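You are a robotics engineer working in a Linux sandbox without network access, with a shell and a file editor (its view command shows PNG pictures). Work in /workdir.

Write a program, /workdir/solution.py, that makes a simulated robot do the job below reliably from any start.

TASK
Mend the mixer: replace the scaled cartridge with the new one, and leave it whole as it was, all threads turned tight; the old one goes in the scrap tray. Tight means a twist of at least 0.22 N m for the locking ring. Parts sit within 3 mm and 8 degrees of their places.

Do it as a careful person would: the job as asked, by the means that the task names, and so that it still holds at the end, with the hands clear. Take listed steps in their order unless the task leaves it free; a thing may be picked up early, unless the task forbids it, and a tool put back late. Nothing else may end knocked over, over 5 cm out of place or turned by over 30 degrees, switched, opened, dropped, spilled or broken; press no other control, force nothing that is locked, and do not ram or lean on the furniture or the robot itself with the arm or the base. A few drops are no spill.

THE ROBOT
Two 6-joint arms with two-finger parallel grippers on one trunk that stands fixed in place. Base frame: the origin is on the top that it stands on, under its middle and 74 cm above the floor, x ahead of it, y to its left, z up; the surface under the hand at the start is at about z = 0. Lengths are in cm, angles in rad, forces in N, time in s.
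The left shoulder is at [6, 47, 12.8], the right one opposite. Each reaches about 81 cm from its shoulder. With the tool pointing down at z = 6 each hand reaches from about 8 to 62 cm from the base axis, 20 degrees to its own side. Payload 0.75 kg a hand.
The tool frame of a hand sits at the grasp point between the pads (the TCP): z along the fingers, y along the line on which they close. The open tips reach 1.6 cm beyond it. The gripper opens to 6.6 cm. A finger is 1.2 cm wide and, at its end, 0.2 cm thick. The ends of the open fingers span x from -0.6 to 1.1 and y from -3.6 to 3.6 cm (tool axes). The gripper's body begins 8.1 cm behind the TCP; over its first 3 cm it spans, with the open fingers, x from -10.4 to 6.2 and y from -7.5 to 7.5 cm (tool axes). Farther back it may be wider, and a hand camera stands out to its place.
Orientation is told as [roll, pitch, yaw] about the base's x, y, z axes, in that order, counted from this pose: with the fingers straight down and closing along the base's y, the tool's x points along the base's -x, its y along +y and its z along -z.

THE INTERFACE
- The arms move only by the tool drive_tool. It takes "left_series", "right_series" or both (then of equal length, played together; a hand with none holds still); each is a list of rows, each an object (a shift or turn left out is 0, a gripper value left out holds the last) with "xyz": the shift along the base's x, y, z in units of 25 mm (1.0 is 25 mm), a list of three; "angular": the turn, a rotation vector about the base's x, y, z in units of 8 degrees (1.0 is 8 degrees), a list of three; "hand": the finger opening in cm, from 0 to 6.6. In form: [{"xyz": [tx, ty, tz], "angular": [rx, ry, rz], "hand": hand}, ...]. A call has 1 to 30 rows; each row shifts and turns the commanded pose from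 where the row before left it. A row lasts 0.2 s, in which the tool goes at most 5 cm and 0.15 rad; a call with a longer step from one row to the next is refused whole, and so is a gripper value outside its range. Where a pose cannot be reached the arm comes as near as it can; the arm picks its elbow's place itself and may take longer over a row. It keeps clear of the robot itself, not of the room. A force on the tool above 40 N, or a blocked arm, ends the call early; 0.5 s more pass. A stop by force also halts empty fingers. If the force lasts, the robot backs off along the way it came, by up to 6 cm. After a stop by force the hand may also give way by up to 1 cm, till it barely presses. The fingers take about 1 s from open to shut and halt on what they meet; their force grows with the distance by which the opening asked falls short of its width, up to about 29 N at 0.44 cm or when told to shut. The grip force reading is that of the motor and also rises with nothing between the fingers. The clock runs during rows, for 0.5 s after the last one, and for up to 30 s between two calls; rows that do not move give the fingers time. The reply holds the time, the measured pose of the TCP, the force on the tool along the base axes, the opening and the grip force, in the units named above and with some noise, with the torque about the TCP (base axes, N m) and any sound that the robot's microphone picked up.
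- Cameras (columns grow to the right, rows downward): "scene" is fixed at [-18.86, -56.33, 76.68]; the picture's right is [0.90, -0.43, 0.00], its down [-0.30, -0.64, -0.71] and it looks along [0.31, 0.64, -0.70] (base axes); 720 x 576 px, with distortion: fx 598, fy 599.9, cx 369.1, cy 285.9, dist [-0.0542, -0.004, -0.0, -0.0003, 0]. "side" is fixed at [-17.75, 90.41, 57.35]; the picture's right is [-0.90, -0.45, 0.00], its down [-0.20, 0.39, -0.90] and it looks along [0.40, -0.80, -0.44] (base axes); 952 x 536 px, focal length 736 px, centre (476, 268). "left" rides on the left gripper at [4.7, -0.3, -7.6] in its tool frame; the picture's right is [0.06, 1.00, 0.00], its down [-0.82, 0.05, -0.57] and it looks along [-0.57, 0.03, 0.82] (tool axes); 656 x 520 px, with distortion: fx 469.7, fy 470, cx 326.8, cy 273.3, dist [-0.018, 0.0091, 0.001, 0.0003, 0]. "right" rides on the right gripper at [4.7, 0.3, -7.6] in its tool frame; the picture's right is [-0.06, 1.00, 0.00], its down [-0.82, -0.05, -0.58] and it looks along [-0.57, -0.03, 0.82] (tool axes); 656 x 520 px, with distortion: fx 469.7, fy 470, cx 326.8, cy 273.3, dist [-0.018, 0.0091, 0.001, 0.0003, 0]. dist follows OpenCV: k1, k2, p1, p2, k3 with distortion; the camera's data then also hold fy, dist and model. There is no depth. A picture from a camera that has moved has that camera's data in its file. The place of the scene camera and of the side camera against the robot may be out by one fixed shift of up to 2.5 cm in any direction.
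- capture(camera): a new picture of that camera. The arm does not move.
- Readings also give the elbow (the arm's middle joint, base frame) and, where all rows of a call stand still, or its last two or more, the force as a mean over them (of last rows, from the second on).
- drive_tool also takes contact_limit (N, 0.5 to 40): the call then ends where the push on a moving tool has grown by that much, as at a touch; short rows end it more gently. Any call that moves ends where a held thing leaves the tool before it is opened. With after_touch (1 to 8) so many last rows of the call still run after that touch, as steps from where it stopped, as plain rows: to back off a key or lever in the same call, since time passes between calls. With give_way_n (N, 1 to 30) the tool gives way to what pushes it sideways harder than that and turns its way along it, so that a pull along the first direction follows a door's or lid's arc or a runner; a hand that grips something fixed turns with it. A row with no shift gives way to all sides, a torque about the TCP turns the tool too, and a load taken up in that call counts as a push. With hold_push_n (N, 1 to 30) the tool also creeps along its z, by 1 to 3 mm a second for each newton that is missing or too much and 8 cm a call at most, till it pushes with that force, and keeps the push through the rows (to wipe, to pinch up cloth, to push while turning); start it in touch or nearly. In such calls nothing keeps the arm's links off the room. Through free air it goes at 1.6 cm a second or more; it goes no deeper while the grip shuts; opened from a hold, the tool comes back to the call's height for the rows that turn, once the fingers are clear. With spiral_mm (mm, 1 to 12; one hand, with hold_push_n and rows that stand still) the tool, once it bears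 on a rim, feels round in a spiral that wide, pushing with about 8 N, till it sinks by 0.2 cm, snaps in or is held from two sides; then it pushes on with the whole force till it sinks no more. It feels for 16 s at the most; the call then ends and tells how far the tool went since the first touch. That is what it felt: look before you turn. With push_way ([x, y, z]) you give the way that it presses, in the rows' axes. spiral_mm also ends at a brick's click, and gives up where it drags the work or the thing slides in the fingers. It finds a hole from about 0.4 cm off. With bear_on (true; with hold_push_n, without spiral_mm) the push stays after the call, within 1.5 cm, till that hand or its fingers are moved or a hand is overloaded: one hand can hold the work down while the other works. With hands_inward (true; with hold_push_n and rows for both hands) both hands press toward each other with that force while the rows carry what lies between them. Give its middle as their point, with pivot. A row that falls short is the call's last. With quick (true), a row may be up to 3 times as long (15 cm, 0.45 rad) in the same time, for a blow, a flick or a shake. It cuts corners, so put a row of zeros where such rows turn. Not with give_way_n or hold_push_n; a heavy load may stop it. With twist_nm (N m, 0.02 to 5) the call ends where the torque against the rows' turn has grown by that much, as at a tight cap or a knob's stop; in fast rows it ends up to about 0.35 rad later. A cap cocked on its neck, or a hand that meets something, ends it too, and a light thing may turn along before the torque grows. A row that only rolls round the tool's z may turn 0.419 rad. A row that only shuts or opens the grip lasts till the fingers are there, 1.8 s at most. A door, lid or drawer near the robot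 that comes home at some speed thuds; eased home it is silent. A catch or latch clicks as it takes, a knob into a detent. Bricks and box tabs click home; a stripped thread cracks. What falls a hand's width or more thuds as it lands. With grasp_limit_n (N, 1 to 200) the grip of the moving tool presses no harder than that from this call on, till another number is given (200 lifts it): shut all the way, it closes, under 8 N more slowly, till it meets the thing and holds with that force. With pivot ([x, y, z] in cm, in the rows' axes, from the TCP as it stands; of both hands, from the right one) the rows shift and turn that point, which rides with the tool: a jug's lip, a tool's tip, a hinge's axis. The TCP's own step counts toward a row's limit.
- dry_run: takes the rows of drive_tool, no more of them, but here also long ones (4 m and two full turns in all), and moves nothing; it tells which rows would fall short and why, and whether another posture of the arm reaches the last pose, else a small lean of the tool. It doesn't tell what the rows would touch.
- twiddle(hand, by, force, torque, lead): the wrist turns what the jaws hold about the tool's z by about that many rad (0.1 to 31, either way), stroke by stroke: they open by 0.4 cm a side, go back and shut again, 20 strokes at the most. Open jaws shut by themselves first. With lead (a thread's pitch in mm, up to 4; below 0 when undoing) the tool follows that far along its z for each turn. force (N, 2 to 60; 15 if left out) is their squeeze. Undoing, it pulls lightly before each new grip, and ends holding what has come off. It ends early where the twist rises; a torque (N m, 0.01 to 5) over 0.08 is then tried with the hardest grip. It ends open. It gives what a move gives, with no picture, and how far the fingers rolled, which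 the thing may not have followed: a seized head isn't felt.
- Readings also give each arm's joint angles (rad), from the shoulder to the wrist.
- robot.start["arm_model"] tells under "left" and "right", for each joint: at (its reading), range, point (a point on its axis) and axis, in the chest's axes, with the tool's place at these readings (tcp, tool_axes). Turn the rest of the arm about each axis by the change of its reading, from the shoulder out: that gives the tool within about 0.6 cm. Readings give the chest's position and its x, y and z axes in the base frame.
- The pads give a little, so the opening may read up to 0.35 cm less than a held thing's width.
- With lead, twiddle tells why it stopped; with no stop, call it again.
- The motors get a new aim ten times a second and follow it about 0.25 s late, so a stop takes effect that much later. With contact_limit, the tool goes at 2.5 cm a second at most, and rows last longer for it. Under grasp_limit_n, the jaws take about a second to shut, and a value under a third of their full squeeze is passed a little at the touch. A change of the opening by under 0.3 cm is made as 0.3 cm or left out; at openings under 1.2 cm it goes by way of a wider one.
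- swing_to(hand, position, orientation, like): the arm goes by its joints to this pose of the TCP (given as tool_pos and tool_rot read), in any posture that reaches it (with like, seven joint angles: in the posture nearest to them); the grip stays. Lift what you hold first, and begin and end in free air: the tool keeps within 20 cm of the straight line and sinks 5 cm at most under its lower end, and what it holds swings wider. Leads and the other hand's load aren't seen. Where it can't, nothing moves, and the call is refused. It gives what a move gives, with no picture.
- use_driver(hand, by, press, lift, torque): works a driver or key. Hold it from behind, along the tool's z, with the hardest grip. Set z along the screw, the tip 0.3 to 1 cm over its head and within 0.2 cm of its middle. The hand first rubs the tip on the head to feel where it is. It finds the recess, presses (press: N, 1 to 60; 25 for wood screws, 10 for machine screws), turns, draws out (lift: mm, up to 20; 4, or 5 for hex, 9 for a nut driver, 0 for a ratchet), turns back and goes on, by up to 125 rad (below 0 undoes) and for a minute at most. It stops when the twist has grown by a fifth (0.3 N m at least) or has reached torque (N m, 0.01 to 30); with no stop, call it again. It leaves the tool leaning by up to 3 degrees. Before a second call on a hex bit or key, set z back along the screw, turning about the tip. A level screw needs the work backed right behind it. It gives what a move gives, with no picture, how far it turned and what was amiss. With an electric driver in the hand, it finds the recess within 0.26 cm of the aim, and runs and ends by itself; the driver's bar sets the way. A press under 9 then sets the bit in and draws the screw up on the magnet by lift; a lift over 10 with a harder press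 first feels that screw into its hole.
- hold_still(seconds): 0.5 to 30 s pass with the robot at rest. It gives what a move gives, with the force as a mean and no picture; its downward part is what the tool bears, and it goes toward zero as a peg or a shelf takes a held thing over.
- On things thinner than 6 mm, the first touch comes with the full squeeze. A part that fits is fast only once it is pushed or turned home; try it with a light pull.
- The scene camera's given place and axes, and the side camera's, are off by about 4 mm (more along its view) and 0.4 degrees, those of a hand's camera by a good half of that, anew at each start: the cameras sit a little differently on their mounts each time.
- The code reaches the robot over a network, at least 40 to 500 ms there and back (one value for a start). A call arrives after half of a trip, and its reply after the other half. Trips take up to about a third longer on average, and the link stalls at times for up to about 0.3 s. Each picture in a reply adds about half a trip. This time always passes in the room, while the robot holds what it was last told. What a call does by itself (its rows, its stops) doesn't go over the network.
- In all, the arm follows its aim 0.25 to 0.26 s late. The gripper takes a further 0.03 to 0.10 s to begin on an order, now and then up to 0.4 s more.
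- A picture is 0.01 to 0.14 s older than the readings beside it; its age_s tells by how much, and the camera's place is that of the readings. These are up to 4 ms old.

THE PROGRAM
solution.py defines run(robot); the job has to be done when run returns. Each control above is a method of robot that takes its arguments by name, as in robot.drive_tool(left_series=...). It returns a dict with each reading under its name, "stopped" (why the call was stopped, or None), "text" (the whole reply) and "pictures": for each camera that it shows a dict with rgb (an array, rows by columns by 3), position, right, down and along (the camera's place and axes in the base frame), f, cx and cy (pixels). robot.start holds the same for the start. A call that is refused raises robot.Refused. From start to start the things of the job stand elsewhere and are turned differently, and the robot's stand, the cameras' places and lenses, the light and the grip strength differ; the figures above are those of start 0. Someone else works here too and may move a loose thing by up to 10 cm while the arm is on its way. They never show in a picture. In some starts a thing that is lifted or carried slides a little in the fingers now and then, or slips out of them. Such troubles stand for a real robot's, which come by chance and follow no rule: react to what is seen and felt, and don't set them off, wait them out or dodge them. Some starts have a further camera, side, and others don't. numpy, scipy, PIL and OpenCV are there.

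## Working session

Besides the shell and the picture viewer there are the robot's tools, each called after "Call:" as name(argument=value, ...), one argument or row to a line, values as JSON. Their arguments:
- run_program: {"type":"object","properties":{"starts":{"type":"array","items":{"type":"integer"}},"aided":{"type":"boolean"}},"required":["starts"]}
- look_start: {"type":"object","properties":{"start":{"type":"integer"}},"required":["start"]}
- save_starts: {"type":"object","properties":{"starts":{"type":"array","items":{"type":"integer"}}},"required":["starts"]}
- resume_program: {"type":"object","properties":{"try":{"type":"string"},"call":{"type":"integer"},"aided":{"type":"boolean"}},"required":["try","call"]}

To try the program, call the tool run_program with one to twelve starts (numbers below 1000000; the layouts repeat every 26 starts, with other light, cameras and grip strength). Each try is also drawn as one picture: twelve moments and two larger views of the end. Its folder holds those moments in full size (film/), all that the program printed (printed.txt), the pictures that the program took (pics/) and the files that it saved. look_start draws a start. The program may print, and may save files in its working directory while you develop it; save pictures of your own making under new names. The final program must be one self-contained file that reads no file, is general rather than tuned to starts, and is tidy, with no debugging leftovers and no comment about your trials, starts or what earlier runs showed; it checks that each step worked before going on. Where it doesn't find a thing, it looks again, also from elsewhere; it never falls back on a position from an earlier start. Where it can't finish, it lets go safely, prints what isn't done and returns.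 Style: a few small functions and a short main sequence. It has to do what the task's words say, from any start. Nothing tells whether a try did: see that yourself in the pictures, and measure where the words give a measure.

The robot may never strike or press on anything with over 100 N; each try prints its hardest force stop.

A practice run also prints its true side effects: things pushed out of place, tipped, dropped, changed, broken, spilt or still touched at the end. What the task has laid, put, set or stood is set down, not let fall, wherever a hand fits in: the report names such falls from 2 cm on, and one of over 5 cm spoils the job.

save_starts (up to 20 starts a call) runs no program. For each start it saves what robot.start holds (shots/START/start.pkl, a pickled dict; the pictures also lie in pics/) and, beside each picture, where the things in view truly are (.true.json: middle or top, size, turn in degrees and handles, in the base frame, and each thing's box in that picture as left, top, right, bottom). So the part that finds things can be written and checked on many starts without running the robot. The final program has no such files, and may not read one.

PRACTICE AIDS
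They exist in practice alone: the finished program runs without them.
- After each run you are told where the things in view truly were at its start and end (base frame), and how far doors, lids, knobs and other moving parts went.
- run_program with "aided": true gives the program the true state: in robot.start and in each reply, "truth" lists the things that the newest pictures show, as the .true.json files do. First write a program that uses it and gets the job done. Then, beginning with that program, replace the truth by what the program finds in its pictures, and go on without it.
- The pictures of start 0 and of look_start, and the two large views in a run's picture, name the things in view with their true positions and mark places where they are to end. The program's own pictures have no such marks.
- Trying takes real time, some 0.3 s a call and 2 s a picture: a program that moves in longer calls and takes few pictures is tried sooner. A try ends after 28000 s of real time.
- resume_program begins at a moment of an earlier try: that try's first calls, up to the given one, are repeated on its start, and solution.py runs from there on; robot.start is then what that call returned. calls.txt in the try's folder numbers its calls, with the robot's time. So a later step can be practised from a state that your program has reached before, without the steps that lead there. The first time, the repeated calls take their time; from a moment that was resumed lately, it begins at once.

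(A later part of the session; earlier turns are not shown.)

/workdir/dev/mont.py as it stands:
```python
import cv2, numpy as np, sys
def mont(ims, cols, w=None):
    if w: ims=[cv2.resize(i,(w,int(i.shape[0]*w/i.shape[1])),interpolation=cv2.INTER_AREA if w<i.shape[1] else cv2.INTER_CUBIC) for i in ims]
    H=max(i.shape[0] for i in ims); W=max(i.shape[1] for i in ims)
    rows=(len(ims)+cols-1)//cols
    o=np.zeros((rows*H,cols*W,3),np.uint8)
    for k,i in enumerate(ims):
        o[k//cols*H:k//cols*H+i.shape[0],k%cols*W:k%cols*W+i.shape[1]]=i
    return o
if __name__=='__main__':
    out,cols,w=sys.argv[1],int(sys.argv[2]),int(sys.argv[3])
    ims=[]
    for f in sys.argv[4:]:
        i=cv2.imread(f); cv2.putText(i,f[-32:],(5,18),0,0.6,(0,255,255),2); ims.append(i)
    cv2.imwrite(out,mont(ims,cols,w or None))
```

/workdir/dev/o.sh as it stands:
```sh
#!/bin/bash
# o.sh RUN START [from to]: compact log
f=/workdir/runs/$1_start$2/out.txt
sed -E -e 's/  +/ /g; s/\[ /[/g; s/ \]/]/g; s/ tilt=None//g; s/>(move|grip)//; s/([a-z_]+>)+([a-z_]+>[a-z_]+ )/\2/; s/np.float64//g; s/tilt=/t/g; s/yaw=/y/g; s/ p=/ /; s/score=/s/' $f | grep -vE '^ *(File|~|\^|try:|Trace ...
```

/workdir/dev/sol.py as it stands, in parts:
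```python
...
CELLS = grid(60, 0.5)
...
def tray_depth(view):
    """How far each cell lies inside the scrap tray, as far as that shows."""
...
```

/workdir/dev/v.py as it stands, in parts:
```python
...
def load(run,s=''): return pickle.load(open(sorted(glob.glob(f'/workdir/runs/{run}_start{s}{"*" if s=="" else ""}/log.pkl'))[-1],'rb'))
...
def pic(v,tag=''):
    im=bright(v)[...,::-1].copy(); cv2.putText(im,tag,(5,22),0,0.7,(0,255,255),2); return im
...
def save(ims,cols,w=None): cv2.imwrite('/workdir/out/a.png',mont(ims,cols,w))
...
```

View /workdir/runs/023_start0/film.png

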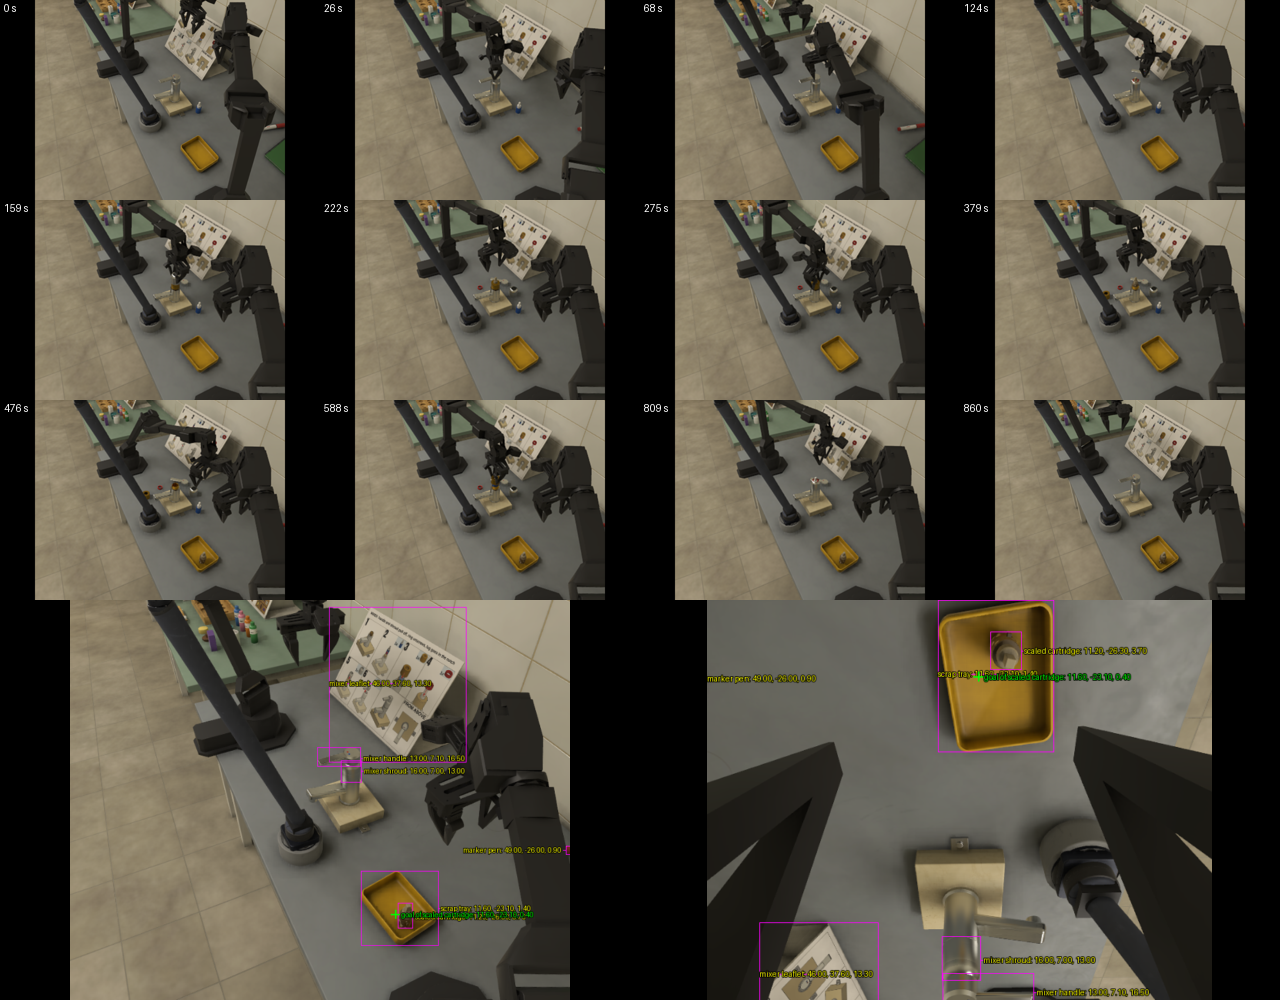

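```bash
cd /workdir; W=220 dev/o.sh 023 1 322 378; echo; W=200 dev/o.sh 023 18 340 364; cat dev/v.py
```

```text
#322 l 586 look_at>travel [3.37 0.24 24.78] t[0.1 -0.] y-24 F=[1.4 -2.8 0.7] Tz=-0.1 w=6.55 
#323 VIEW 55 look_round>look_at 
#324 l 591 look_at>travel [3.19 0.49 24.7] t[0.1 0.3] y67 F=[2.1 -3.7 0.2] Tz=-0.07 w=6.55 
#325 VIEW 56 look_round>look_at 
 locate rtridge v53 [-6.77 -16.97 -0.] y40.8 t[-0. 0.] up=1.0 s0.58
 locate rtridge v54 [-6.92 -17.01 -0.15] y79.9 t[0. 0.2] up=1.0 s0.81
 locate rtridge v55 [12.59 5.21 0.09] y50.0 t[0.2 -0.1] up=1.0 s0.45
 locate rtridge v56 [13.08 3.4 1.32] y122.7 t[-32.7 47.] up=-0.0 s0.54
#326 l 604 look_at>travel [-0.38 1.63 21.17] t[-0.5 -0.5] y-73 F=[2.2 -4.9 1.2] Tz=0.09 w=6.55 
#327 VIEW 57 look_closely>look_at 
 locate rtridge v57 [-0.16 0.55 12.83] y-5.6 t[-5.4 16.5] up=1.0 s0.77
#328 l 611 look_at>travel [10.3 7.19 21.7] t[0.7 -0.6] y-55 F=[0.4 -0.4 3.1] Tz=0.13 w=6.55 
#329 VIEW 58 look_closely>look_at 
 locate rtridge v58 [14.65 6.17 1.27] y149.0 t[-49.1 29.5] up=0.0 s0.44
#330 l 618 look_at>travel [10.24 4.81 20.29] t[-0.1 0.7] y37 F=[-2.6 5.4 -2.3] Tz=-0.13 w=6.55 
#331 VIEW 59 look_closely>look_at 
 locate rtridge v59 [13.6 4.81 1.25] y122.3 t[-30.7 48.4] up=0.0 s0.39
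 best_grasp ((0.0), 0)
#332 l 623 reach_for>travel [-0.66 1.2 21.8] t[-0.1 -0.] y-3 F=[3.1 -8.2 2.1] Tz=0.05 w=3.64 
#333 VIEW 60 take>reach_for 
 refine v60 [-0.72 -0.61 13.04] y-5.7 t[-5.3 16.4] up=1.0 s0.52
#334 l 625 steer>push [-0.97 0.89 21.53] t[0. -0.6] y-3 F=[1.1 -2.6 4.1] Tz=-0.12 w=3.64 
#335 l 626 steer>push [-1.02 0.73 20.7] t[0.1 -0.8] y-3 F=[0.4 -0.3 3.9] Tz=-0.1 w=3.64 
#336 l 627 steer>push [-1.04 0.63 19.87] t[0.1 -0.8] y-3 F=[1. -1.3 4.9] Tz=-0.07 w=3.64 
#337 l 628 steer>push [-1.1 0.63 19.35] t[0.1 -0.9] y-3 F=[2. -1.1 3.1] Tz=-0.12 w=3.64 
#338 VIEW 61 take>reach_for 
 refine v61 [-1.32 -0.79 12.93] y-13.6 t[-5.4 16.3] up=1.0 s0.43
Once more, as the new cartridge is no longer there.
#339 l 632 look_at>travel [-1.65 2.13 20.21] t[-0.7 1.7] y-76 F=[0.7 -5.6 -0.3] Tz=0.12 w=6.55 
#340 VIEW 62 look_closely>look_at 
 locate rtridge v62 [-0.19 0.49 12.52] y3.9 t[-9.3 17.8] up=0.9 s0.75
 best_grasp ((0.0), 0)
#341 l 639 reach_for>travel [-1.02 2.19 21.16] t[0.3 0.1] y6 F=[-1.5 4.2 -4.] Tz=-0.1 w=3.64 
#342 VIEW 63 take>reach_for 
 refine v63 [-0.5 -0.58 12.71] y6.2 t[-9.5 17.8] up=0.9 s0.52
#343 l 640 descend>steer [-0.84 0.97 20.85] t[0.1 -0.4] y9 F=[-0.9 8.1 -2.9] Tz=-0.12 w=3.64 
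#344 l 642 steer>push [-0.99 0.33 20.66] t[0.3 -1.4] y9 F=[1.4 -1.2 3.6] Tz=-0.12 w=3.64 
#345 l 642 descend>steer [-1.33 0.71 19.55] t[0. -0.2] y9 F=[1.1 -1.6 3.2] Tz=-0.04 w=3.64 
#346 l 644 steer>push [-1.32 0.63 18.99] t[0. 0.1] y9 F=[0.7 -0.5 2.9] Tz=-0.03 w=3.64 
#347 VIEW 64 take>reach_for 
 refine v64 [-1.12 -1.17 12.68] y5.6 t[-9.7 17.6] up=0.9 s0.41
Once more, as the new cartridge is no longer there.
#348 l 648 look_at>travel [-1.56 2.23 20.31] t[-0.6 0.9] y-76 F=[1.6 -7.9 1.7] Tz=0.12 w=6.55 
#349 VIEW 65 look_closely>look_at 
 locate rtridge v65 [0.02 0.8 12.58] y11.2 t[-11.9 13.5] up=0.9 s0.63
#350 l 655 look_at>travel [-2.64 0.19 21.12] t[0.5 -0.2] y15 F=[-0.3 8.8 -4.1] Tz=-0.12 w=6.55 
#351 VIEW 66 look_closely>look_at 
 locate rtridge v66 [-0.85 -0.3 12.84] y-4.1 t[-16.2 -0.5] up=1.0 s0.73
 best_grasp ((0.0), 0)
#352 l 660 reach_for>travel [-2.35 -0.45 21.71] t[-0.2 0.1] y-4 F=[-2.2 7.7 -4.2] Tz=0.1 w=3.64 
#353 VIEW 67 take>reach_for 
 refine v67 [-0.87 -0.08 12.97] y-2.1 t[-16.5 -0.8] up=1.0 s0.77
#354 l 662 descend>steer [-2.06 -0.56 21.3] t[0.3 -0.4] y-3 F=[-0.1 -4.4 2.3] Tz=-0.12 w=3.64 
#355 l 663 steer>push [-2.03 -0.35 20.31] t[0.2 0.1] y-3 F=[1.3 -7.7 3.1] Tz=-0.08 w=3.64 
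#356 l 664 steer>push [-2.04 -0.26 19.83] t[0.1 0.2] y-3 F=[2. -8.9 2.2] Tz=-0.11 w=3.64 
#357 l 665 steer>push [-2.07 -0.06 19.32] t[0.1 0.2] y-3 F=[2.2 -8.8 2.1] Tz=-0.09 w=3.64 
#358 VIEW 68 take>reach_for 
 refine v68 [-0.97 0.01 12.73] y-0.6 t[-16.9 -0.8] up=1.0 s0.75
#359 l 666 descend>steer [-2.09 -0.09 18.75] t[0.1 -0.1] y-1 F=[1.2 -6.8 1.6] Tz=-0.1 w=3.64 
#360 l 668 steer>push [-2.14 -0.02 18.23] t[0. -0.1] y-1 F=[1.8 -6.1 3.] Tz=-0.1 w=3.64 
#361 l 669 steer>push [-2.16 0.07 17.56] t[0.1 -0.2] y-1 F=[2.4 -5.9 3.] Tz=-0.13 w=3.64 
#362 l 670 reach_for>close_on [-2.21 0.06 17.41] t[-0.1 -0.4] y-1 F=[0.6 -7.5 2.5] Tz=-0.11 w=0.0 
#363 l 672 reach_for>close_on [-2.18 0.08 17.4] t[-0.1 -0.3] y-0 F=[1.6 -4.3 1.] Tz=-0.14 w=3.6 
#364 l 672 reach_for>close_on [-2.27 0.45 17.97] t[-0.2 0.6] y-0 F=[0.4 0.2 -4.9] Tz=0.01 w=3.6 
#365 l 674 steer>push [-2.23 0.29 18.02] t[-0.1 0.2] y-0 F=[-1.1 4.2 -1.9] Tz=0.01 w=3.6 
#366 l 675 steer>push [-2.12 -0.26 17.95] t[0.1 -1.1] y-0 F=[0.8 -1.4 3.9] Tz=-0.04 w=3.6 
#367 l 676 reach_for>close_on [-2.06 -0.23 17.87] t[0.3 -1.] y-0 F=[1. -1. 3.] Tz=-0.09 w=0.0 
#368 l 678 reach_for>close_on [-2.08 -0.24 17.83] t[0.3 -1.] y-0 F=[1.5 -0.8 2.2] Tz=-0.07 w=3.6 
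#369 l 679 reach_for>close_on [-2.17 0.13 18.32] t[0. 0.3] y-0 F=[-0.3 4.6 -3.2] Tz=0.01 w=3.6 
#370 l 680 descend>steer [-2.05 -0.64 18.5] t[0.3 -1.8] y-0 F=[0.2 -3.7 1.9] Tz=0.11 w=3.6 
#371 l 681 steer>push [-2.11 -0.4 17.52] t[0.4 -1.7] y-0 F=[1.8 -8.6 2.7] Tz=0.07 w=3.6 
#372 l 682 reach_for>close_on [-2.08 -0.37 17.5] t[0.4 -1.6] y-0 F=[1.5 -5.1 0.3] Tz=-0.04 w=0.0 
#373 l 684 reach_for>close_on [-2.14 -0.37 17.48] t[0.2 -1.7] y-0 F=[2. -7.4 1.6] Tz=0.05 w=3.6 
#374 l 685 reach_for>close_on [-2.2 -0.03 18.03] t[0. -0.5] y-0 F=[0.2 0.3 -5.] Tz=0.02 w=3.6 
#375 l 686 descend>steer [-1.94 -0.47 18.08] t[0.7 -1.8] y-0 F=[2.2 -4.3 -1.6] Tz=-0.1 w=3.6 
#376 l 687 steer>push [-1.9 -0.58 17.56] t[0.9 -2.2] y-0 F=[2.2 -7.6 2.8] Tz=-0.06 w=3.6 
Once more, as the fingers missed the new cartridge.
#377 l 691 look_at>travel [-2.5 2.15 20.58] t[-0.4 0.6] y-77 F=[-1. -1.9 -3.5] Tz=0.1 w=6.6 
#378 VIEW 69 look_closely>look_at 
 locate rtridge v69 [-0.21 0.51 12.6] y-6.5 t[-11.9 18.2] up=0.9 s0.74
 best_grasp ((0.0), 0)

#340 l 514 look_at>travel [9.41 -3.86 24.88] t[0.1 -0.1] y74 F=[2.7 -5.3 0.7] Tz=-0.11 w=6.61 
#341 VIEW 53 look_round>look_at 
 locate rtridge v50 [-7.68 -4.17 1.22] y175.8 t[-57.1 4.4] up=0.0 s0.64
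 locate rtridge v51 [-10.95 -3.93 -0.06] y-2.9 t[0.1 -0.2] up=1.0 s0.00
 locate rtridge v52 [0.82 -22.73 1.28] y46.2 t[39.6 41.4] up=-0.0 s0.02
 locate rtridge v53 [9.54 11.14 1.29] y101.6 t[-11.4 56.1] up=-0.0 s0.44
#342 l 526 look_at>travel [-9.91 -2.14 21.63] t[0. -0.1] y-89 F=[0.4 -7.7 3.3] Tz=0.11 w=6.61 
#343 VIEW 54 look_closely>look_at 
 locate rtridge v54 [-10.95 -3.11 1.24] y-149.6 t[-49.5 -28.9] up=0.0 s0.13
#344 l 533 look_at>travel [-1.3 13.3 24.91] t[0.5 -0.2] y155 F=[1.2 -6.5 2.4] Tz=0.08 w=6.61 
#345 VIEW 55 look_round>look_at 
#346 l 538 look_at>travel [-0.87 13.68 24.95] t[-0.4 0.1] y-114 F=[-2.3 2.7 -2.7] Tz=-0.1 w=6.61 
#347 VIEW 56 look_round>look_at 
#348 l 542 look_at>travel [-0.54 13.41 25.07] t[-0.1 -0.1] y-21 F=[-0.4 4.7 -4.2] Tz=-0.13 w=6.61 
#349 VIEW 57 look_round>look_at 
#350 l 546 look_at>travel [-0.77 13.2 25.1] t[0.3 -0.4] y70 F=[1.2 -1.6 1.2] Tz=-0.12 w=6.61 
#351 VIEW 58 look_round>look_at 
 locate rtridge v55 [9.74 28.75 1.27] y165.7 t[-55.5 14.1] up=0.0 s0.02
 locate rtridge v56 [8.85 10.21 1.41] y112.2 t[-22.4 52.7] up=-0.0 s0.29
 locate rtridge v57 [6.81 11.1 1.2] y71.2 t[28.1 49.8] up=0.0 s0.37
 locate rtridge v58 [7.88 10.13 1.25] y-96.1 t[-4.8 57.1] up=0.0 s0.46
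#352 l 559 park>travel [-0.17 17.51 29.55] t[-0.5 1.1] y-91 F=[-0.9 -1.2 -3.8] Tz=0.13 w=6.61 
#353 r 565 look_at>travel [-0.71 -21.52 25.35] t[0.2 0.2] y-60 F=[-2.2 -8.3 -4.7] Tz=0.12 w=6.55 
#354 VIEW 59 look_round>look_at 
#355 r 570 look_at>travel [-1.15 -21.15 25.11] t[-0.2 0.1] y31 F=[0. -4.2 -2.3] Tz=-0.08 w=6.55 
#356 VIEW 60 look_round>look_at 
#357 r 574 look_at>travel [-1.05 -21.01 25.11] t[0.4 0.4] y124 F=[0.7 -0.5 1.4] Tz=-0.11 w=6.55 
#358 VIEW 61 look_round>look_at 
#359 r 578 look_at>travel [-1.08 -20.95 24.91] t[-0. -0.1] y-145 F=[0.1 0.2 1.2] Tz=-0.07 w=6.55 
#360 VIEW 62 look_round>look_at 
 locate rtridge v59 [-18.83 -26.11 1.27] y-50.4 t[36.5 -44.2] up=-0.0 s0.02
 locate rtridge v60 [-10.05 -5.83 -0.03] y8.6 t[0.1 -0.] up=1.0 s0.54
 locate rtridge v61 [-10.86 -3.86 -0.04] y20.2 t[-0. -0.] up=1.0 s0.72
 locate rtridge v62 [-9.17 -5.29 -0.02] y37.7 t[0. -0.1] up=1.0 s0.37
#361 r 591 park>travel [0.5 -40.78 30.03] t[-0. 0.3] y93 F=[0.4 3.8 3.] Tz=0.11 w=6.55 
#362 l 595 look_at>travel [-9.34 -4.12 21.94] t[-0.3 -1.1] y-90 F=[0.6 -0.2 2.6] Tz=-0.1 w=6.61 
#363 VIEW 63 look_closely>look_at 
 locate rtridge v63 [-12.63 -5.33 1.42] y-7.7 t[56.6 -8.6] up=-0.0 s0.27
Stopped, as the new cartridge is nowhere to be seen. Not done: refit the new cartridge, refit the locking ring, refit the heat limiter, refit the shroud, refit the handle
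#364 l 602 park>travel [-0.18 17.47 29.55] t[0.2 0.3] y-91 F=[1.5 -5.1 3.2] Tz=0.09 w=6.61 
END real 356 calls 364
import sys,pickle,glob; sys.path.insert(0,'/workdir/dev')
import sol; from sol import *
from mont import mont
from vis import zoom,draw
np.set_printoptions(precision=2,suppress=True,linewidth=200)
def load(run,s=''): return pickle.load(open(sorted(glob.glob(f'/workdir/runs/{run}_start{s}{"*" if s=="" else ""}/log.pkl'))[-1],'rb'))
def bright(v): return np.clip((v.rgb/255.)**.7*280,0,255).astype(np.uint8)
def pic(v,tag=''):
    im=bright(v)[...,::-1].copy(); cv2.putText(im,tag,(5,22),0,0.7,(0,255,255),2); return im
def over(v,X,c=None,half=None,size=384,r=1.1,tag=''):
    u=v.project(X) if len(X) else None
    if half is None: half=max(np.ptp(np.clip(u,0,660),axis=0).max()*.58,20)
    c=(np.clip(u,0,660).min(0)+np.clip(u,0,660).max(0))/2 if c is None else v.project(c)
    im,M=zoom(bright(v),c,half,size/2/half)
    if len(X): draw(im,u,M=M,r=r)
    im=cv2.resize(im,(size,size)); cv2.putText(im,tag,(5,18),0,0.55,(0,255,255),2); return im
def save(ims,cols,w=None): cv2.imwrite('/workdir/out/a.png',mont(ims,cols,w))
if __name__=='__main__':
    V=load(sys.argv[1],sys.argv[2])['views']; cols,w=int(sys.argv[3]),int(sys.argv[4]); sel=sys.argv[5:]
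    save([pic(v,f'{i} {v.tag[-40:]}') for i,v in enumerate(V) if not sel or str(i) in sel or any(not s.isdigit() and s in v.tag for s in sel)],cols,w or None)
```

```bash
cd /workdir; W=200 dev/o.sh 023 1 305 322; W=200 dev/o.sh 023 18 305 339 | grep -v VIEW; python3 - <<'P'
import sys; sys.path.insert(0,'dev')
from v import *
A=load('023',1)['views']; B=load('023',18)['views']
ims=[pic(A[i],f'1:{i} '+A[i].tag[-22:]) for i in (50,51,52,57,62,67)]+[pic(B[i],f'18:{i} '+B[i].tag[-22:]) for i in (48,49,50,54,61,63)]
save(ims,4,400)
P
```

```text
#305 r 528 look_at>travel [0.29 -31.1 15.01] t[-0.2 0.] y67 F=[-0.5 -0.1 -4.] Tz=-0.01 w=6.55 
#306 VIEW 47 look_closely>look_at 
 locate rtridge v47 [1.3 -29.38 0.08] y76.1 t[-0.1 0.3] up=1.0 s0.82
#307 r 537 look_at>travel [-6.57 -17.16 25.6] t[-0.1 0.3] y-53 F=[-0.3 -7.9 -5.] Tz=0.14 w=6.55 
#308 VIEW 48 look_round>look_at 
 locate rtridge v48 [-7.15 -16.73 -0.01] y78.1 t[-0. 0.1] up=1.0 s0.93
#309 r 544 look_at>travel [13.01 -16.71 24.88] t[0.1 0.2] y-78 F=[-6.1 -11. -6.8] Tz=0.03 w=6.55 
#310 VIEW 49 look_round>look_at 
#311 r 548 look_at>travel [13.09 -16.78 24.55] t[0.2 -0.5] y14 F=[3.6 5.4 2.5] Tz=-0.09 w=6.55 
#312 VIEW 50 look_round>look_at 
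#313 r 553 look_at>travel [13.03 -16.84 24.85] t[-0.2 -0.1] y106 F=[4.7 7.9 4.2] Tz=-0.08 w=6.55 
#314 VIEW 51 look_round>look_at 
#315 r 558 look_at>travel [13.01 -16.95 25.41] t[0. 0.1] y-163 F=[-1.1 -2. -0.7] Tz=-0.09 w=6.55 
#316 VIEW 52 look_round>look_at 
 locate rtridge v49 [-6.65 -15.8 1.31] y-29.6 t[49.9 -28.2] up=0.0 s0.19
 locate rtridge v50 [14.23 -37.18 1.27] y90.8 t[-0.8 57.3] up=-0.0 s0.01
 locate rtridge v51 [-4.37 -17.55 -0.01] y24.1 t[0.1 -0.] up=1.0 s0.49
 locate rtridge v52 [-6.89 -16.71 -0.02] y10.3 t[0.1 -0.1] up=1.0 s0.79
#317 r 572 park>travel [-1.02 -41.04 29.81] t[0.3 0.4] y92 F=[2.7 3.3 3.8] Tz=0.09 w=6.55 
#318 l 576 look_at>travel [3.66 0.55 25.14] t[-0.1 -0.1] y153 F=[-2.9 6.9 -4.1] Tz=0.1 w=6.55 
#319 VIEW 53 look_round>look_at 
#320 l 581 look_at>travel [3.46 0.22 25.07] t[0.2 -0.4] y-116 F=[-0.2 4. -0.8] Tz=-0.11 w=6.55 
#321 VIEW 54 look_round>look_at 
#322 l 586 look_at>travel [3.37 0.24 24.78] t[0.1 -0.] y-24 F=[1.4 -2.8 0.7] Tz=-0.1 w=6.55 
#305 r 451 steer>push [12.1 -9.1 4.79] t[-0.1 0.2] y-1 F=[-1.9 -1.7 1.6] Tz=-0.03 w=3.6 
#306 r 452 steer>push [12.07 -9.17 4.7] t[-0.2 -0.1] y-1 F=[-2.6 -6.1 0.7] Tz=0.02 w=3.6 
#307 r 452 steer>push [12.02 -9.31 4.57] t[-0.4 -0.4] y-1 F=[-5.1 -12.7 -0.3] Tz=0.06 w=3.6 
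#308 r 453 steer>push [12.07 -9.11 4.99] t[-0.4 -0.4] y-2 F=[-5.6 -12.7 -0.3] Tz=0.1 w=3.6 
#309 r 454 reach_for>close_on [12.08 -9.07 4.99] t[-0.3 -0.4] y-2 F=[-2.9 -8.8 1.3] Tz=0.11 w=1.65 T: sca [11.85 -9.1 0.] y-1 t0
#310 r 456 scrap>take [12.1 -8.98 8.37] t[-0.6 -1.] y-2 F=[-3. -8.2 -2.5] Tz=0.07 w=1.65 foot=[11.91 -8.97 3.27] T: sca [11.85 -9. 3.4] y-1 t1
#311 r 460 look_at>travel [0.73 -40.6 14.11] t[0.8 1.1] y62 F=[1.9 6.2 0.4] Tz=-0.08 w=1.65 foot=[0.65 -40.57 9.] T: sca [0.57 -41.07 8.8] y62 t2
#313 r 462 set_down>travel [7.29 -30.49 10.69] t[-0.2 -0.1] y61 F=[-1.8 -0.4 0.9] Tz=-0.03 w=1.65 foot=[7.12 -30.56 5.59] T: sca [7.07 -30.97 5.5] y61 t0
#314 r 463 steer>push [7.35 -30.42 9.4] t[-0.1 0.2] y61 F=[1.2 0.5 2.7] Tz=0.08 w=1.65 foot=[7.19 -30.47 4.3] T: sca [7.17 -30.87 4.3] y61 t0
#315 r 463 steer>push [7.28 -30.59 7.91] t[-0.1 0.2] y60 F=[0.9 -0.7 2.5] Tz=0.07 w=1.65 foot=[7.11 -30.64 2.8] T: sca [7.07 -31.07 2.8] y61 t0
#316 r 464 steer>push [7.26 -30.59 6.66] t[-0.1 0.] y60 F=[1.7 0.9 2.9] Tz=0.06 w=1.65 foot=[7.09 -30.65 1.55] T: sca [7.07 -31.07 1.5] y61 t0
#317 r 465 lower>push [7.25 -30.6 6.45] t[-0.1 0.1] y60 F=[0. 0.5 2.5] Tz=0.01 w=1.65 foot=[7.09 -30.66 1.35] T: sca [7.07 -31.07 1.3] y61 t0
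#318 r 466 lower>push [7.28 -30.53 6.25] t[-0.1 0.] y60 F=[1.3 -0.8 3.9] Tz=0.01 w=1.65 foot=[7.12 -30.6 1.15] T: sca [7.07 -31.07 1.1] y61 t0
#319 r 467 lower>push [7.3 -30.55 5.97] t[-0.1 0.] y60 F=[-0.4 0.7 1.9] Tz=-0.02 w=1.65 foot=[7.14 -30.62 0.87] T: sca [7.07 -31.07 0.9] y61 t0
#320 r 468 lower>push [7.29 -30.53 5.78] t[-0.1 0.1] y60 F=[0.8 0.3 2.9] Tz=-0.04 w=1.65 foot=[7.13 -30.59 0.68] T: sca [7.07 -31.07 0.7] y61 t0
#321 r 468 lower>push [7.3 -30.49 5.59] t[-0.1 0.1] y60 F=[0.6 1.1 2.6] Tz=-0.03 w=1.65 foot=[7.14 -30.55 0.49] T: sca [7.07 -30.97 0.5] y61 t0
#322 r 469 lower>push [7.29 -30.5 5.51] t[-0.1 0.1] y60 F=[0. 1. 6.3] Tz=0.0 w=1.65 foot=[7.13 -30.56 0.4] T: sca [7.07 -30.97 0.4] y61 t0
#323 r 470 lower>push [7.32 -30.45 5.49] t[0.1 0.3] y60 F=[-0.9 1.1 12.7] Tz=-0.01 w=1.65 foot=[7.17 -30.5 0.38] T: sca [7.17 -30.97 0.4] y61 t0
#324 r 471 relieve>push [7.35 -30.46 5.49] t[0.1 0.4] y60 F=[-1. -0.9 7.5] Tz=-0.07 w=1.65 foot=[7.21 -30.5 0.38] 
#325 r 472 relieve>push [7.34 -30.48 5.5] t[0.1 0.3] y60 F=[-1.3 0. 3.3] Tz=-0.03 w=1.65 foot=[7.19 -30.53 0.39] 
#326 r 473 set_down>let_go [7.24 -30.64 5.5] t[-0.3 -0.2] y60 F=[-2.3 -2.7 1.1] Tz=-0.1 w=3.65 T: sca [7.07 -30.97 0.4] y61 t0
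#327 r 474 set_down>let_go [7.16 -30.84 8.69] t[-1. -1.6] y60 F=[-0.8 0.9 -4.4] Tz=-0.08 w=3.65 
#328 r 475 look_at>travel [6.22 -32.28 14.88] t[-0. 0.3] y60 F=[0.6 -0.5 -4.2] Tz=0.12 w=6.55 
 locate rtridge v48 [7.35 -30.9 0.21] y61.2 t[0. 0.2] up=1.0 s0.90
#330 r 482 park>travel [0.66 -41.25 30.09] t[0.3 0.4] y91 F=[-0.8 1.2 -3.7] Tz=-0.11 w=6.55 
#331 l 488 look_at>travel [-10.53 -4.04 25.22] t[0.2 -0.6] y46 F=[1.5 8.5 -5.4] Tz=-0.15 w=6.61 
 locate rtridge v49 [-10.96 -3.87 -0.04] y-1.3 t[0.1 -0.] up=1.0 s0.85
#333 l 498 look_at>travel [2.65 -4.21 24.88] t[-0.2 0.7] y-124 F=[-3.4 9. -5.3] Tz=0.1 w=6.61 
#334 l 501 look_at>travel [8.72 -4.23 24.88] t[-0. 0.4] y159 F=[-4.3 9.5 -4.6] Tz=0.11 w=6.61 
#336 l 505 look_at>travel [9.29 -3.98 25.] t[-0.3 0.3] y-111 F=[-4.4 7.9 -4.5] Tz=-0.1 w=6.61 
#338 l 510 look_at>travel [9.48 -4.09 24.46] t[-0.3 0.] y-18 F=[4. -8.4 2.9] Tz=-0.13 w=6.61 
```

View /workdir/out/a.png

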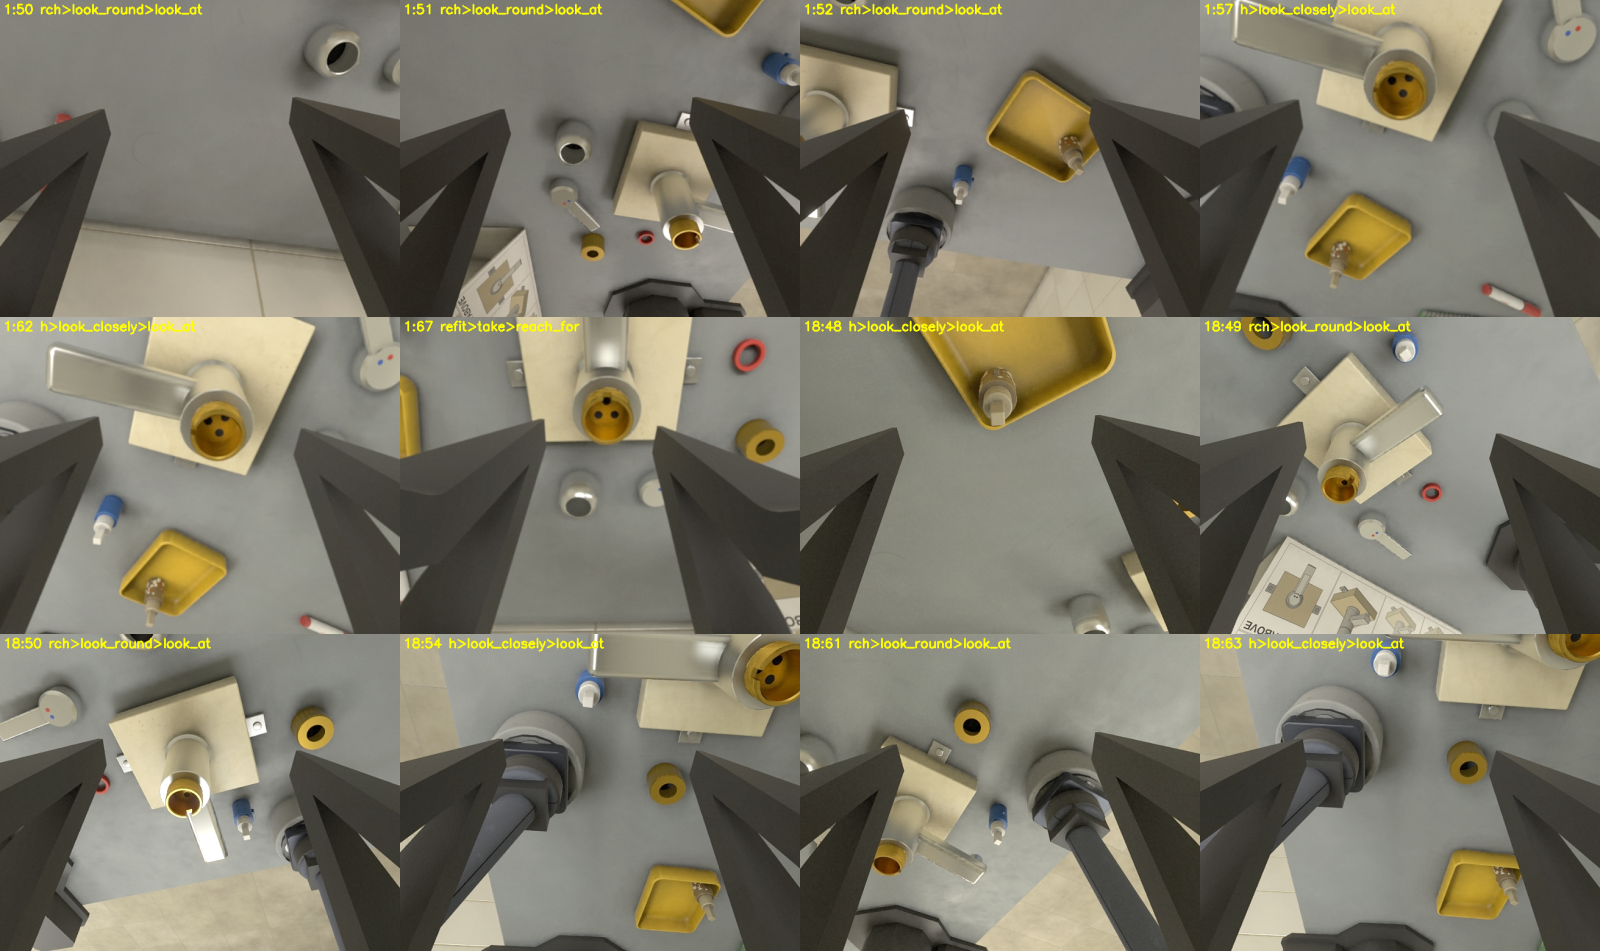

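```bash
cd /workdir; W=250 dev/o.sh 023 5 566 594; python3 - <<'P'
import sys; sys.path.insert(0,'dev')
from v import *
for s in (0,5,7,13,1,18):
    D=load('023',s); b=D['bench']; M=D['M']
    t=[o for o in D['start'] if o['name']=='scrap tray']
    print(s,'tray est',b.tray_middle+M, b.tray.max(), t and t[0]['centre'], 'survey',[ (round(tray_depth(v).max(),1),(CELLS[tray_depth(v)>tray_depth(v).max()-.4].mean(0)+M)[:2].round(1)) for v in sorted(D['views'][:24],key=lambda v:-tray_depth(v).max())[:3]])
P
```

```text
#566 l 998 lower>push [-0.18 -0.28 19.18] t[0. 0.2] y-1 F=[1. -5.7 2.1] Tz=0.06 w=3.9 foot=[0.03 -0.33 16.86] T: handle [-0.1 -0.25 17.05] y1 t1
#567 l 999 lower>push [-0.17 -0.21 18.9] t[0. 0.2] y-1 F=[1.7 -6.8 1.5] Tz=0.04 w=3.9 foot=[0.04 -0.26 16.58] T: handle [-0.1 -0.25 16.85] y1 t1
#568 l 1000 lower>push [-0.18 -0.24 18.85] t[0.1 0.2] y-1 F=[0.5 -5. 3.4] Tz=0.02 w=3.9 foot=[0.03 -0.3 16.54] T: handle [-0.1 -0.25 16.75] y1 t1
#569 l 1002 lower>push [-0.15 -0.18 18.81] t[0.2 -0.] y-1 F=[-0.3 -4.8 6.9] Tz=0.08 w=3.9 foot=[0.07 -0.25 16.49] T: handle [-0.1 -0.15 16.65] y1 t1
#570 l 1003 lower>push [-0.14 -0.16 18.79] t[0.2 -0.2] y-1 F=[0.6 -4.6 8.1] Tz=0.08 w=3.9 foot=[0.08 -0.23 16.47] 
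#571 l 1004 lower>push [-0.13 -0.14 18.77] t[0.3 -0.3] y-1 F=[0.2 -4.1 9.4] Tz=0.1 w=3.9 foot=[0.09 -0.22 16.45] 
#572 l 1005 goes_home>roll [-0.09 -0.07 18.72] t[0.3 -0.4] y-5 F=[1.2 -3.5 9.4] Tz=0.15 w=3.9 foot=[0.13 -0.16 16.41] T: handle [-0. -0. 16.55] y-2 t1
#573 l 1006 lower>push [-0.07 -0.06 18.7] t[0.3 -0.4] y-5 F=[-0.2 -2.3 10.] Tz=0.12 w=3.9 foot=[0.15 -0.16 16.39] 
#574 l 1008 goes_home>roll [0. -0.03 18.26] t[0.3 -0.1] y2 F=[1.3 -1. 3.1] Tz=-0.1 w=3.9 foot=[0.23 -0.08 15.94] T: handle [-0.01 -0.04 16.15] y5 t1
#575 l 1009 lower>push [-0.02 -0.04 18.] t[0.3 -0.1] y2 F=[1.5 -2.2 3.2] Tz=-0.14 w=3.9 foot=[0.21 -0.1 15.68] T: handle [-0.01 -0.04 15.85] y5 t1
#576 l 1010 lower>push [-0.02 -0.03 17.82] t[0.3 -0.1] y2 F=[0.9 -1.3 2.4] Tz=-0.11 w=3.9 foot=[0.21 -0.09 15.5] T: handle [-0.01 -0.04 15.65] y5 t1
#577 l 1011 lower>push [-0.02 -0.02 17.62] t[0.3 -0.2] y2 F=[0.7 -1.3 2.4] Tz=-0.13 w=3.9 foot=[0.21 -0.08 15.3] T: handle [-0.01 -0.04 15.55] y5 t1
#578 l 1013 lower>push [-0.03 -0.04 17.55] t[0.3 -0.2] y3 F=[0.9 -2.1 6.6] Tz=-0.12 w=3.9 foot=[0.2 -0.1 15.23] T: handle [-0.01 -0.04 15.45] y5 t1
#579 l 1014 lower>push [-0.03 -0.04 17.52] t[0.3 -0.3] y3 F=[0.3 -3.2 11.5] Tz=-0.09 w=3.9 foot=[0.2 -0.11 15.2] 
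#580 l 1015 lower>push [-0.03 -0.04 17.52] t[0.3 -0.3] y3 F=[1.6 -0.5 10.7] Tz=-0.11 w=3.9 foot=[0.2 -0.11 15.2] T: handle [-0.01 -0.04 15.35] y5 t1
#581 l 1016 lower>push [-0.02 -0.04 17.51] t[0.3 -0.5] y3 F=[0.7 -0.1 14.2] Tz=-0.09 w=3.9 foot=[0.2 -0.11 15.2] 
#582 l 1017 lower>push [-0.02 -0.02 17.51] t[0.5 -0.9] y3 F=[-0.5 0.2 14.9] Tz=-0.12 w=3.9 foot=[0.21 -0.11 15.19] T: handle [-0.01 -0.04 15.35] y5 t2
#583 l 1018 lower>push [-0.01 -0.02 17.49] t[0.5 -1.1] y3 F=[0.2 1.5 17.6] Tz=-0.09 w=3.9 foot=[0.22 -0.12 15.18] 
#584 l 1020 lower>push [-0.01 -0.01 17.46] t[0.6 -1.3] y3 F=[-0.2 3.2 19.8] Tz=-0.12 w=3.9 foot=[0.22 -0.11 15.15] 
#585 l 1021 lower>push [-0.02 -0. 17.37] t[0.6 -1.4] y3 F=[-2.3 3. 21.2] Tz=-0.16 w=3.9 foot=[0.22 -0.11 15.06] {'heard': 'snap'} T: handle [-0.01 -0.04 15.35] y5 t1
#586 l 1022 relieve>push [-0.02 -0. 17.36] t[0.6 -1.4] y3 F=[-1.9 5.7 13.7] Tz=-0.18 w=3.87 foot=[0.22 -0.11 15.05] 
#587 l 1023 relieve>push [-0.03 -0. 17.34] t[0.6 -1.2] y3 F=[-1.5 5. 8.4] Tz=-0.11 w=3.9 foot=[0.2 -0.1 15.03] 
#588 l 1024 relieve>push [-0.03 -0.01 17.34] t[0.5 -1.1] y3 F=[-1.1 4.6 4.9] Tz=-0.18 w=3.9 foot=[0.2 -0.11 15.03] T: handle [-0.01 -0.04 15.35] y5 t0
#589 l 1025 relieve>push [-0.03 -0.02 17.34] t[0.5 -1.] y3 F=[-1.4 5.4 2.] Tz=-0.17 w=3.9 foot=[0.2 -0.11 15.02] 
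#590 l 1027 put_on>let_go [-0.08 0.06 17.05] t[0.2 -0.2] y3 F=[0. 4.3 -0.2] Tz=-0.14 w=5.89 
#591 l 1028 put_on>let_go [-0.06 0.02 20.33] t[-0.1 0.8] y3 F=[-0.8 1.7 -3.5] Tz=-0.04 w=5.89 
#592 l 1032 look_at>travel [-0.47 1.47 21.38] t[-0.8 -1.4] y-73 F=[1.3 -7.7 3.] Tz=0.1 w=6.59 
#593 VIEW 73 look_closely>look_at 
 locate handle v73 [0.03 0.05 15.3] y6.8 t[0. -0.2] up=1.0 s0.87
The mixer is mended.
#594 l 1038 park>travel [-0.7 16.88 30.41] t[-0.1 -0.7] y-91 F=[1.5 -4.6 3.3] Tz=0.13 w=6.59 
END real 500 calls 594
0 tray est [ 11. -26.   0.] 4.031128874149275 [11.6, -23.1, 1.4] survey [(np.float64(5.5), array([ 11.3, -23.2])), (np.float64(5.5), array([ 11.4, -23.3])), (np.float64(5.5), array([ 11.4, -23. ]))]
5 tray est [17.62 -2.75  0.  ] 3.5 [] survey [(np.float64(5.7), array([19. , -4.9])), (np.float64(5.5), array([18.8, -6.8])), (np.float64(5.5), array([18.7, -6.3]))]
7 tray est [ 20.   -32.17   0.  ] 5.408326913195984 [20.0, -33.0, 1.4] survey [(np.float64(5.6), array([ 20.2, -33.1])), (np.float64(5.5), array([ 20.2, -32.8])), (np.float64(5.5), array([ 20.2, -33.2]))]
13 tray est [ 14.5  -17.29   0.  ] 3.0413812651491097 [] survey [(np.float64(6.0), array([ 15. , -13.7])), (np.float64(6.0), array([ 14.6, -14.7])), (np.float64(6.0), array([ 15.3, -13.6]))]
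1 tray est [ 17.21 -17.39   0.  ] 3.1622776601683795 [] survey [(np.float64(5.7), array([ 19.2, -13.9])), (np.float64(5.7), array([ 19.2, -14.2])), (np.float64(5.7), array([ 19.2, -14.2]))]
18 tray est [ 23.08 -18.67   0.  ] 3.1622776601683795 [20.0, -23.0, 1.4] survey [(np.float64(5.5), array([ 20.2, -22.6])), (np.float64(5.5), array([ 20.3, -23.3])), (np.float64(5.5), array([ 20.2, -23.1]))]
```

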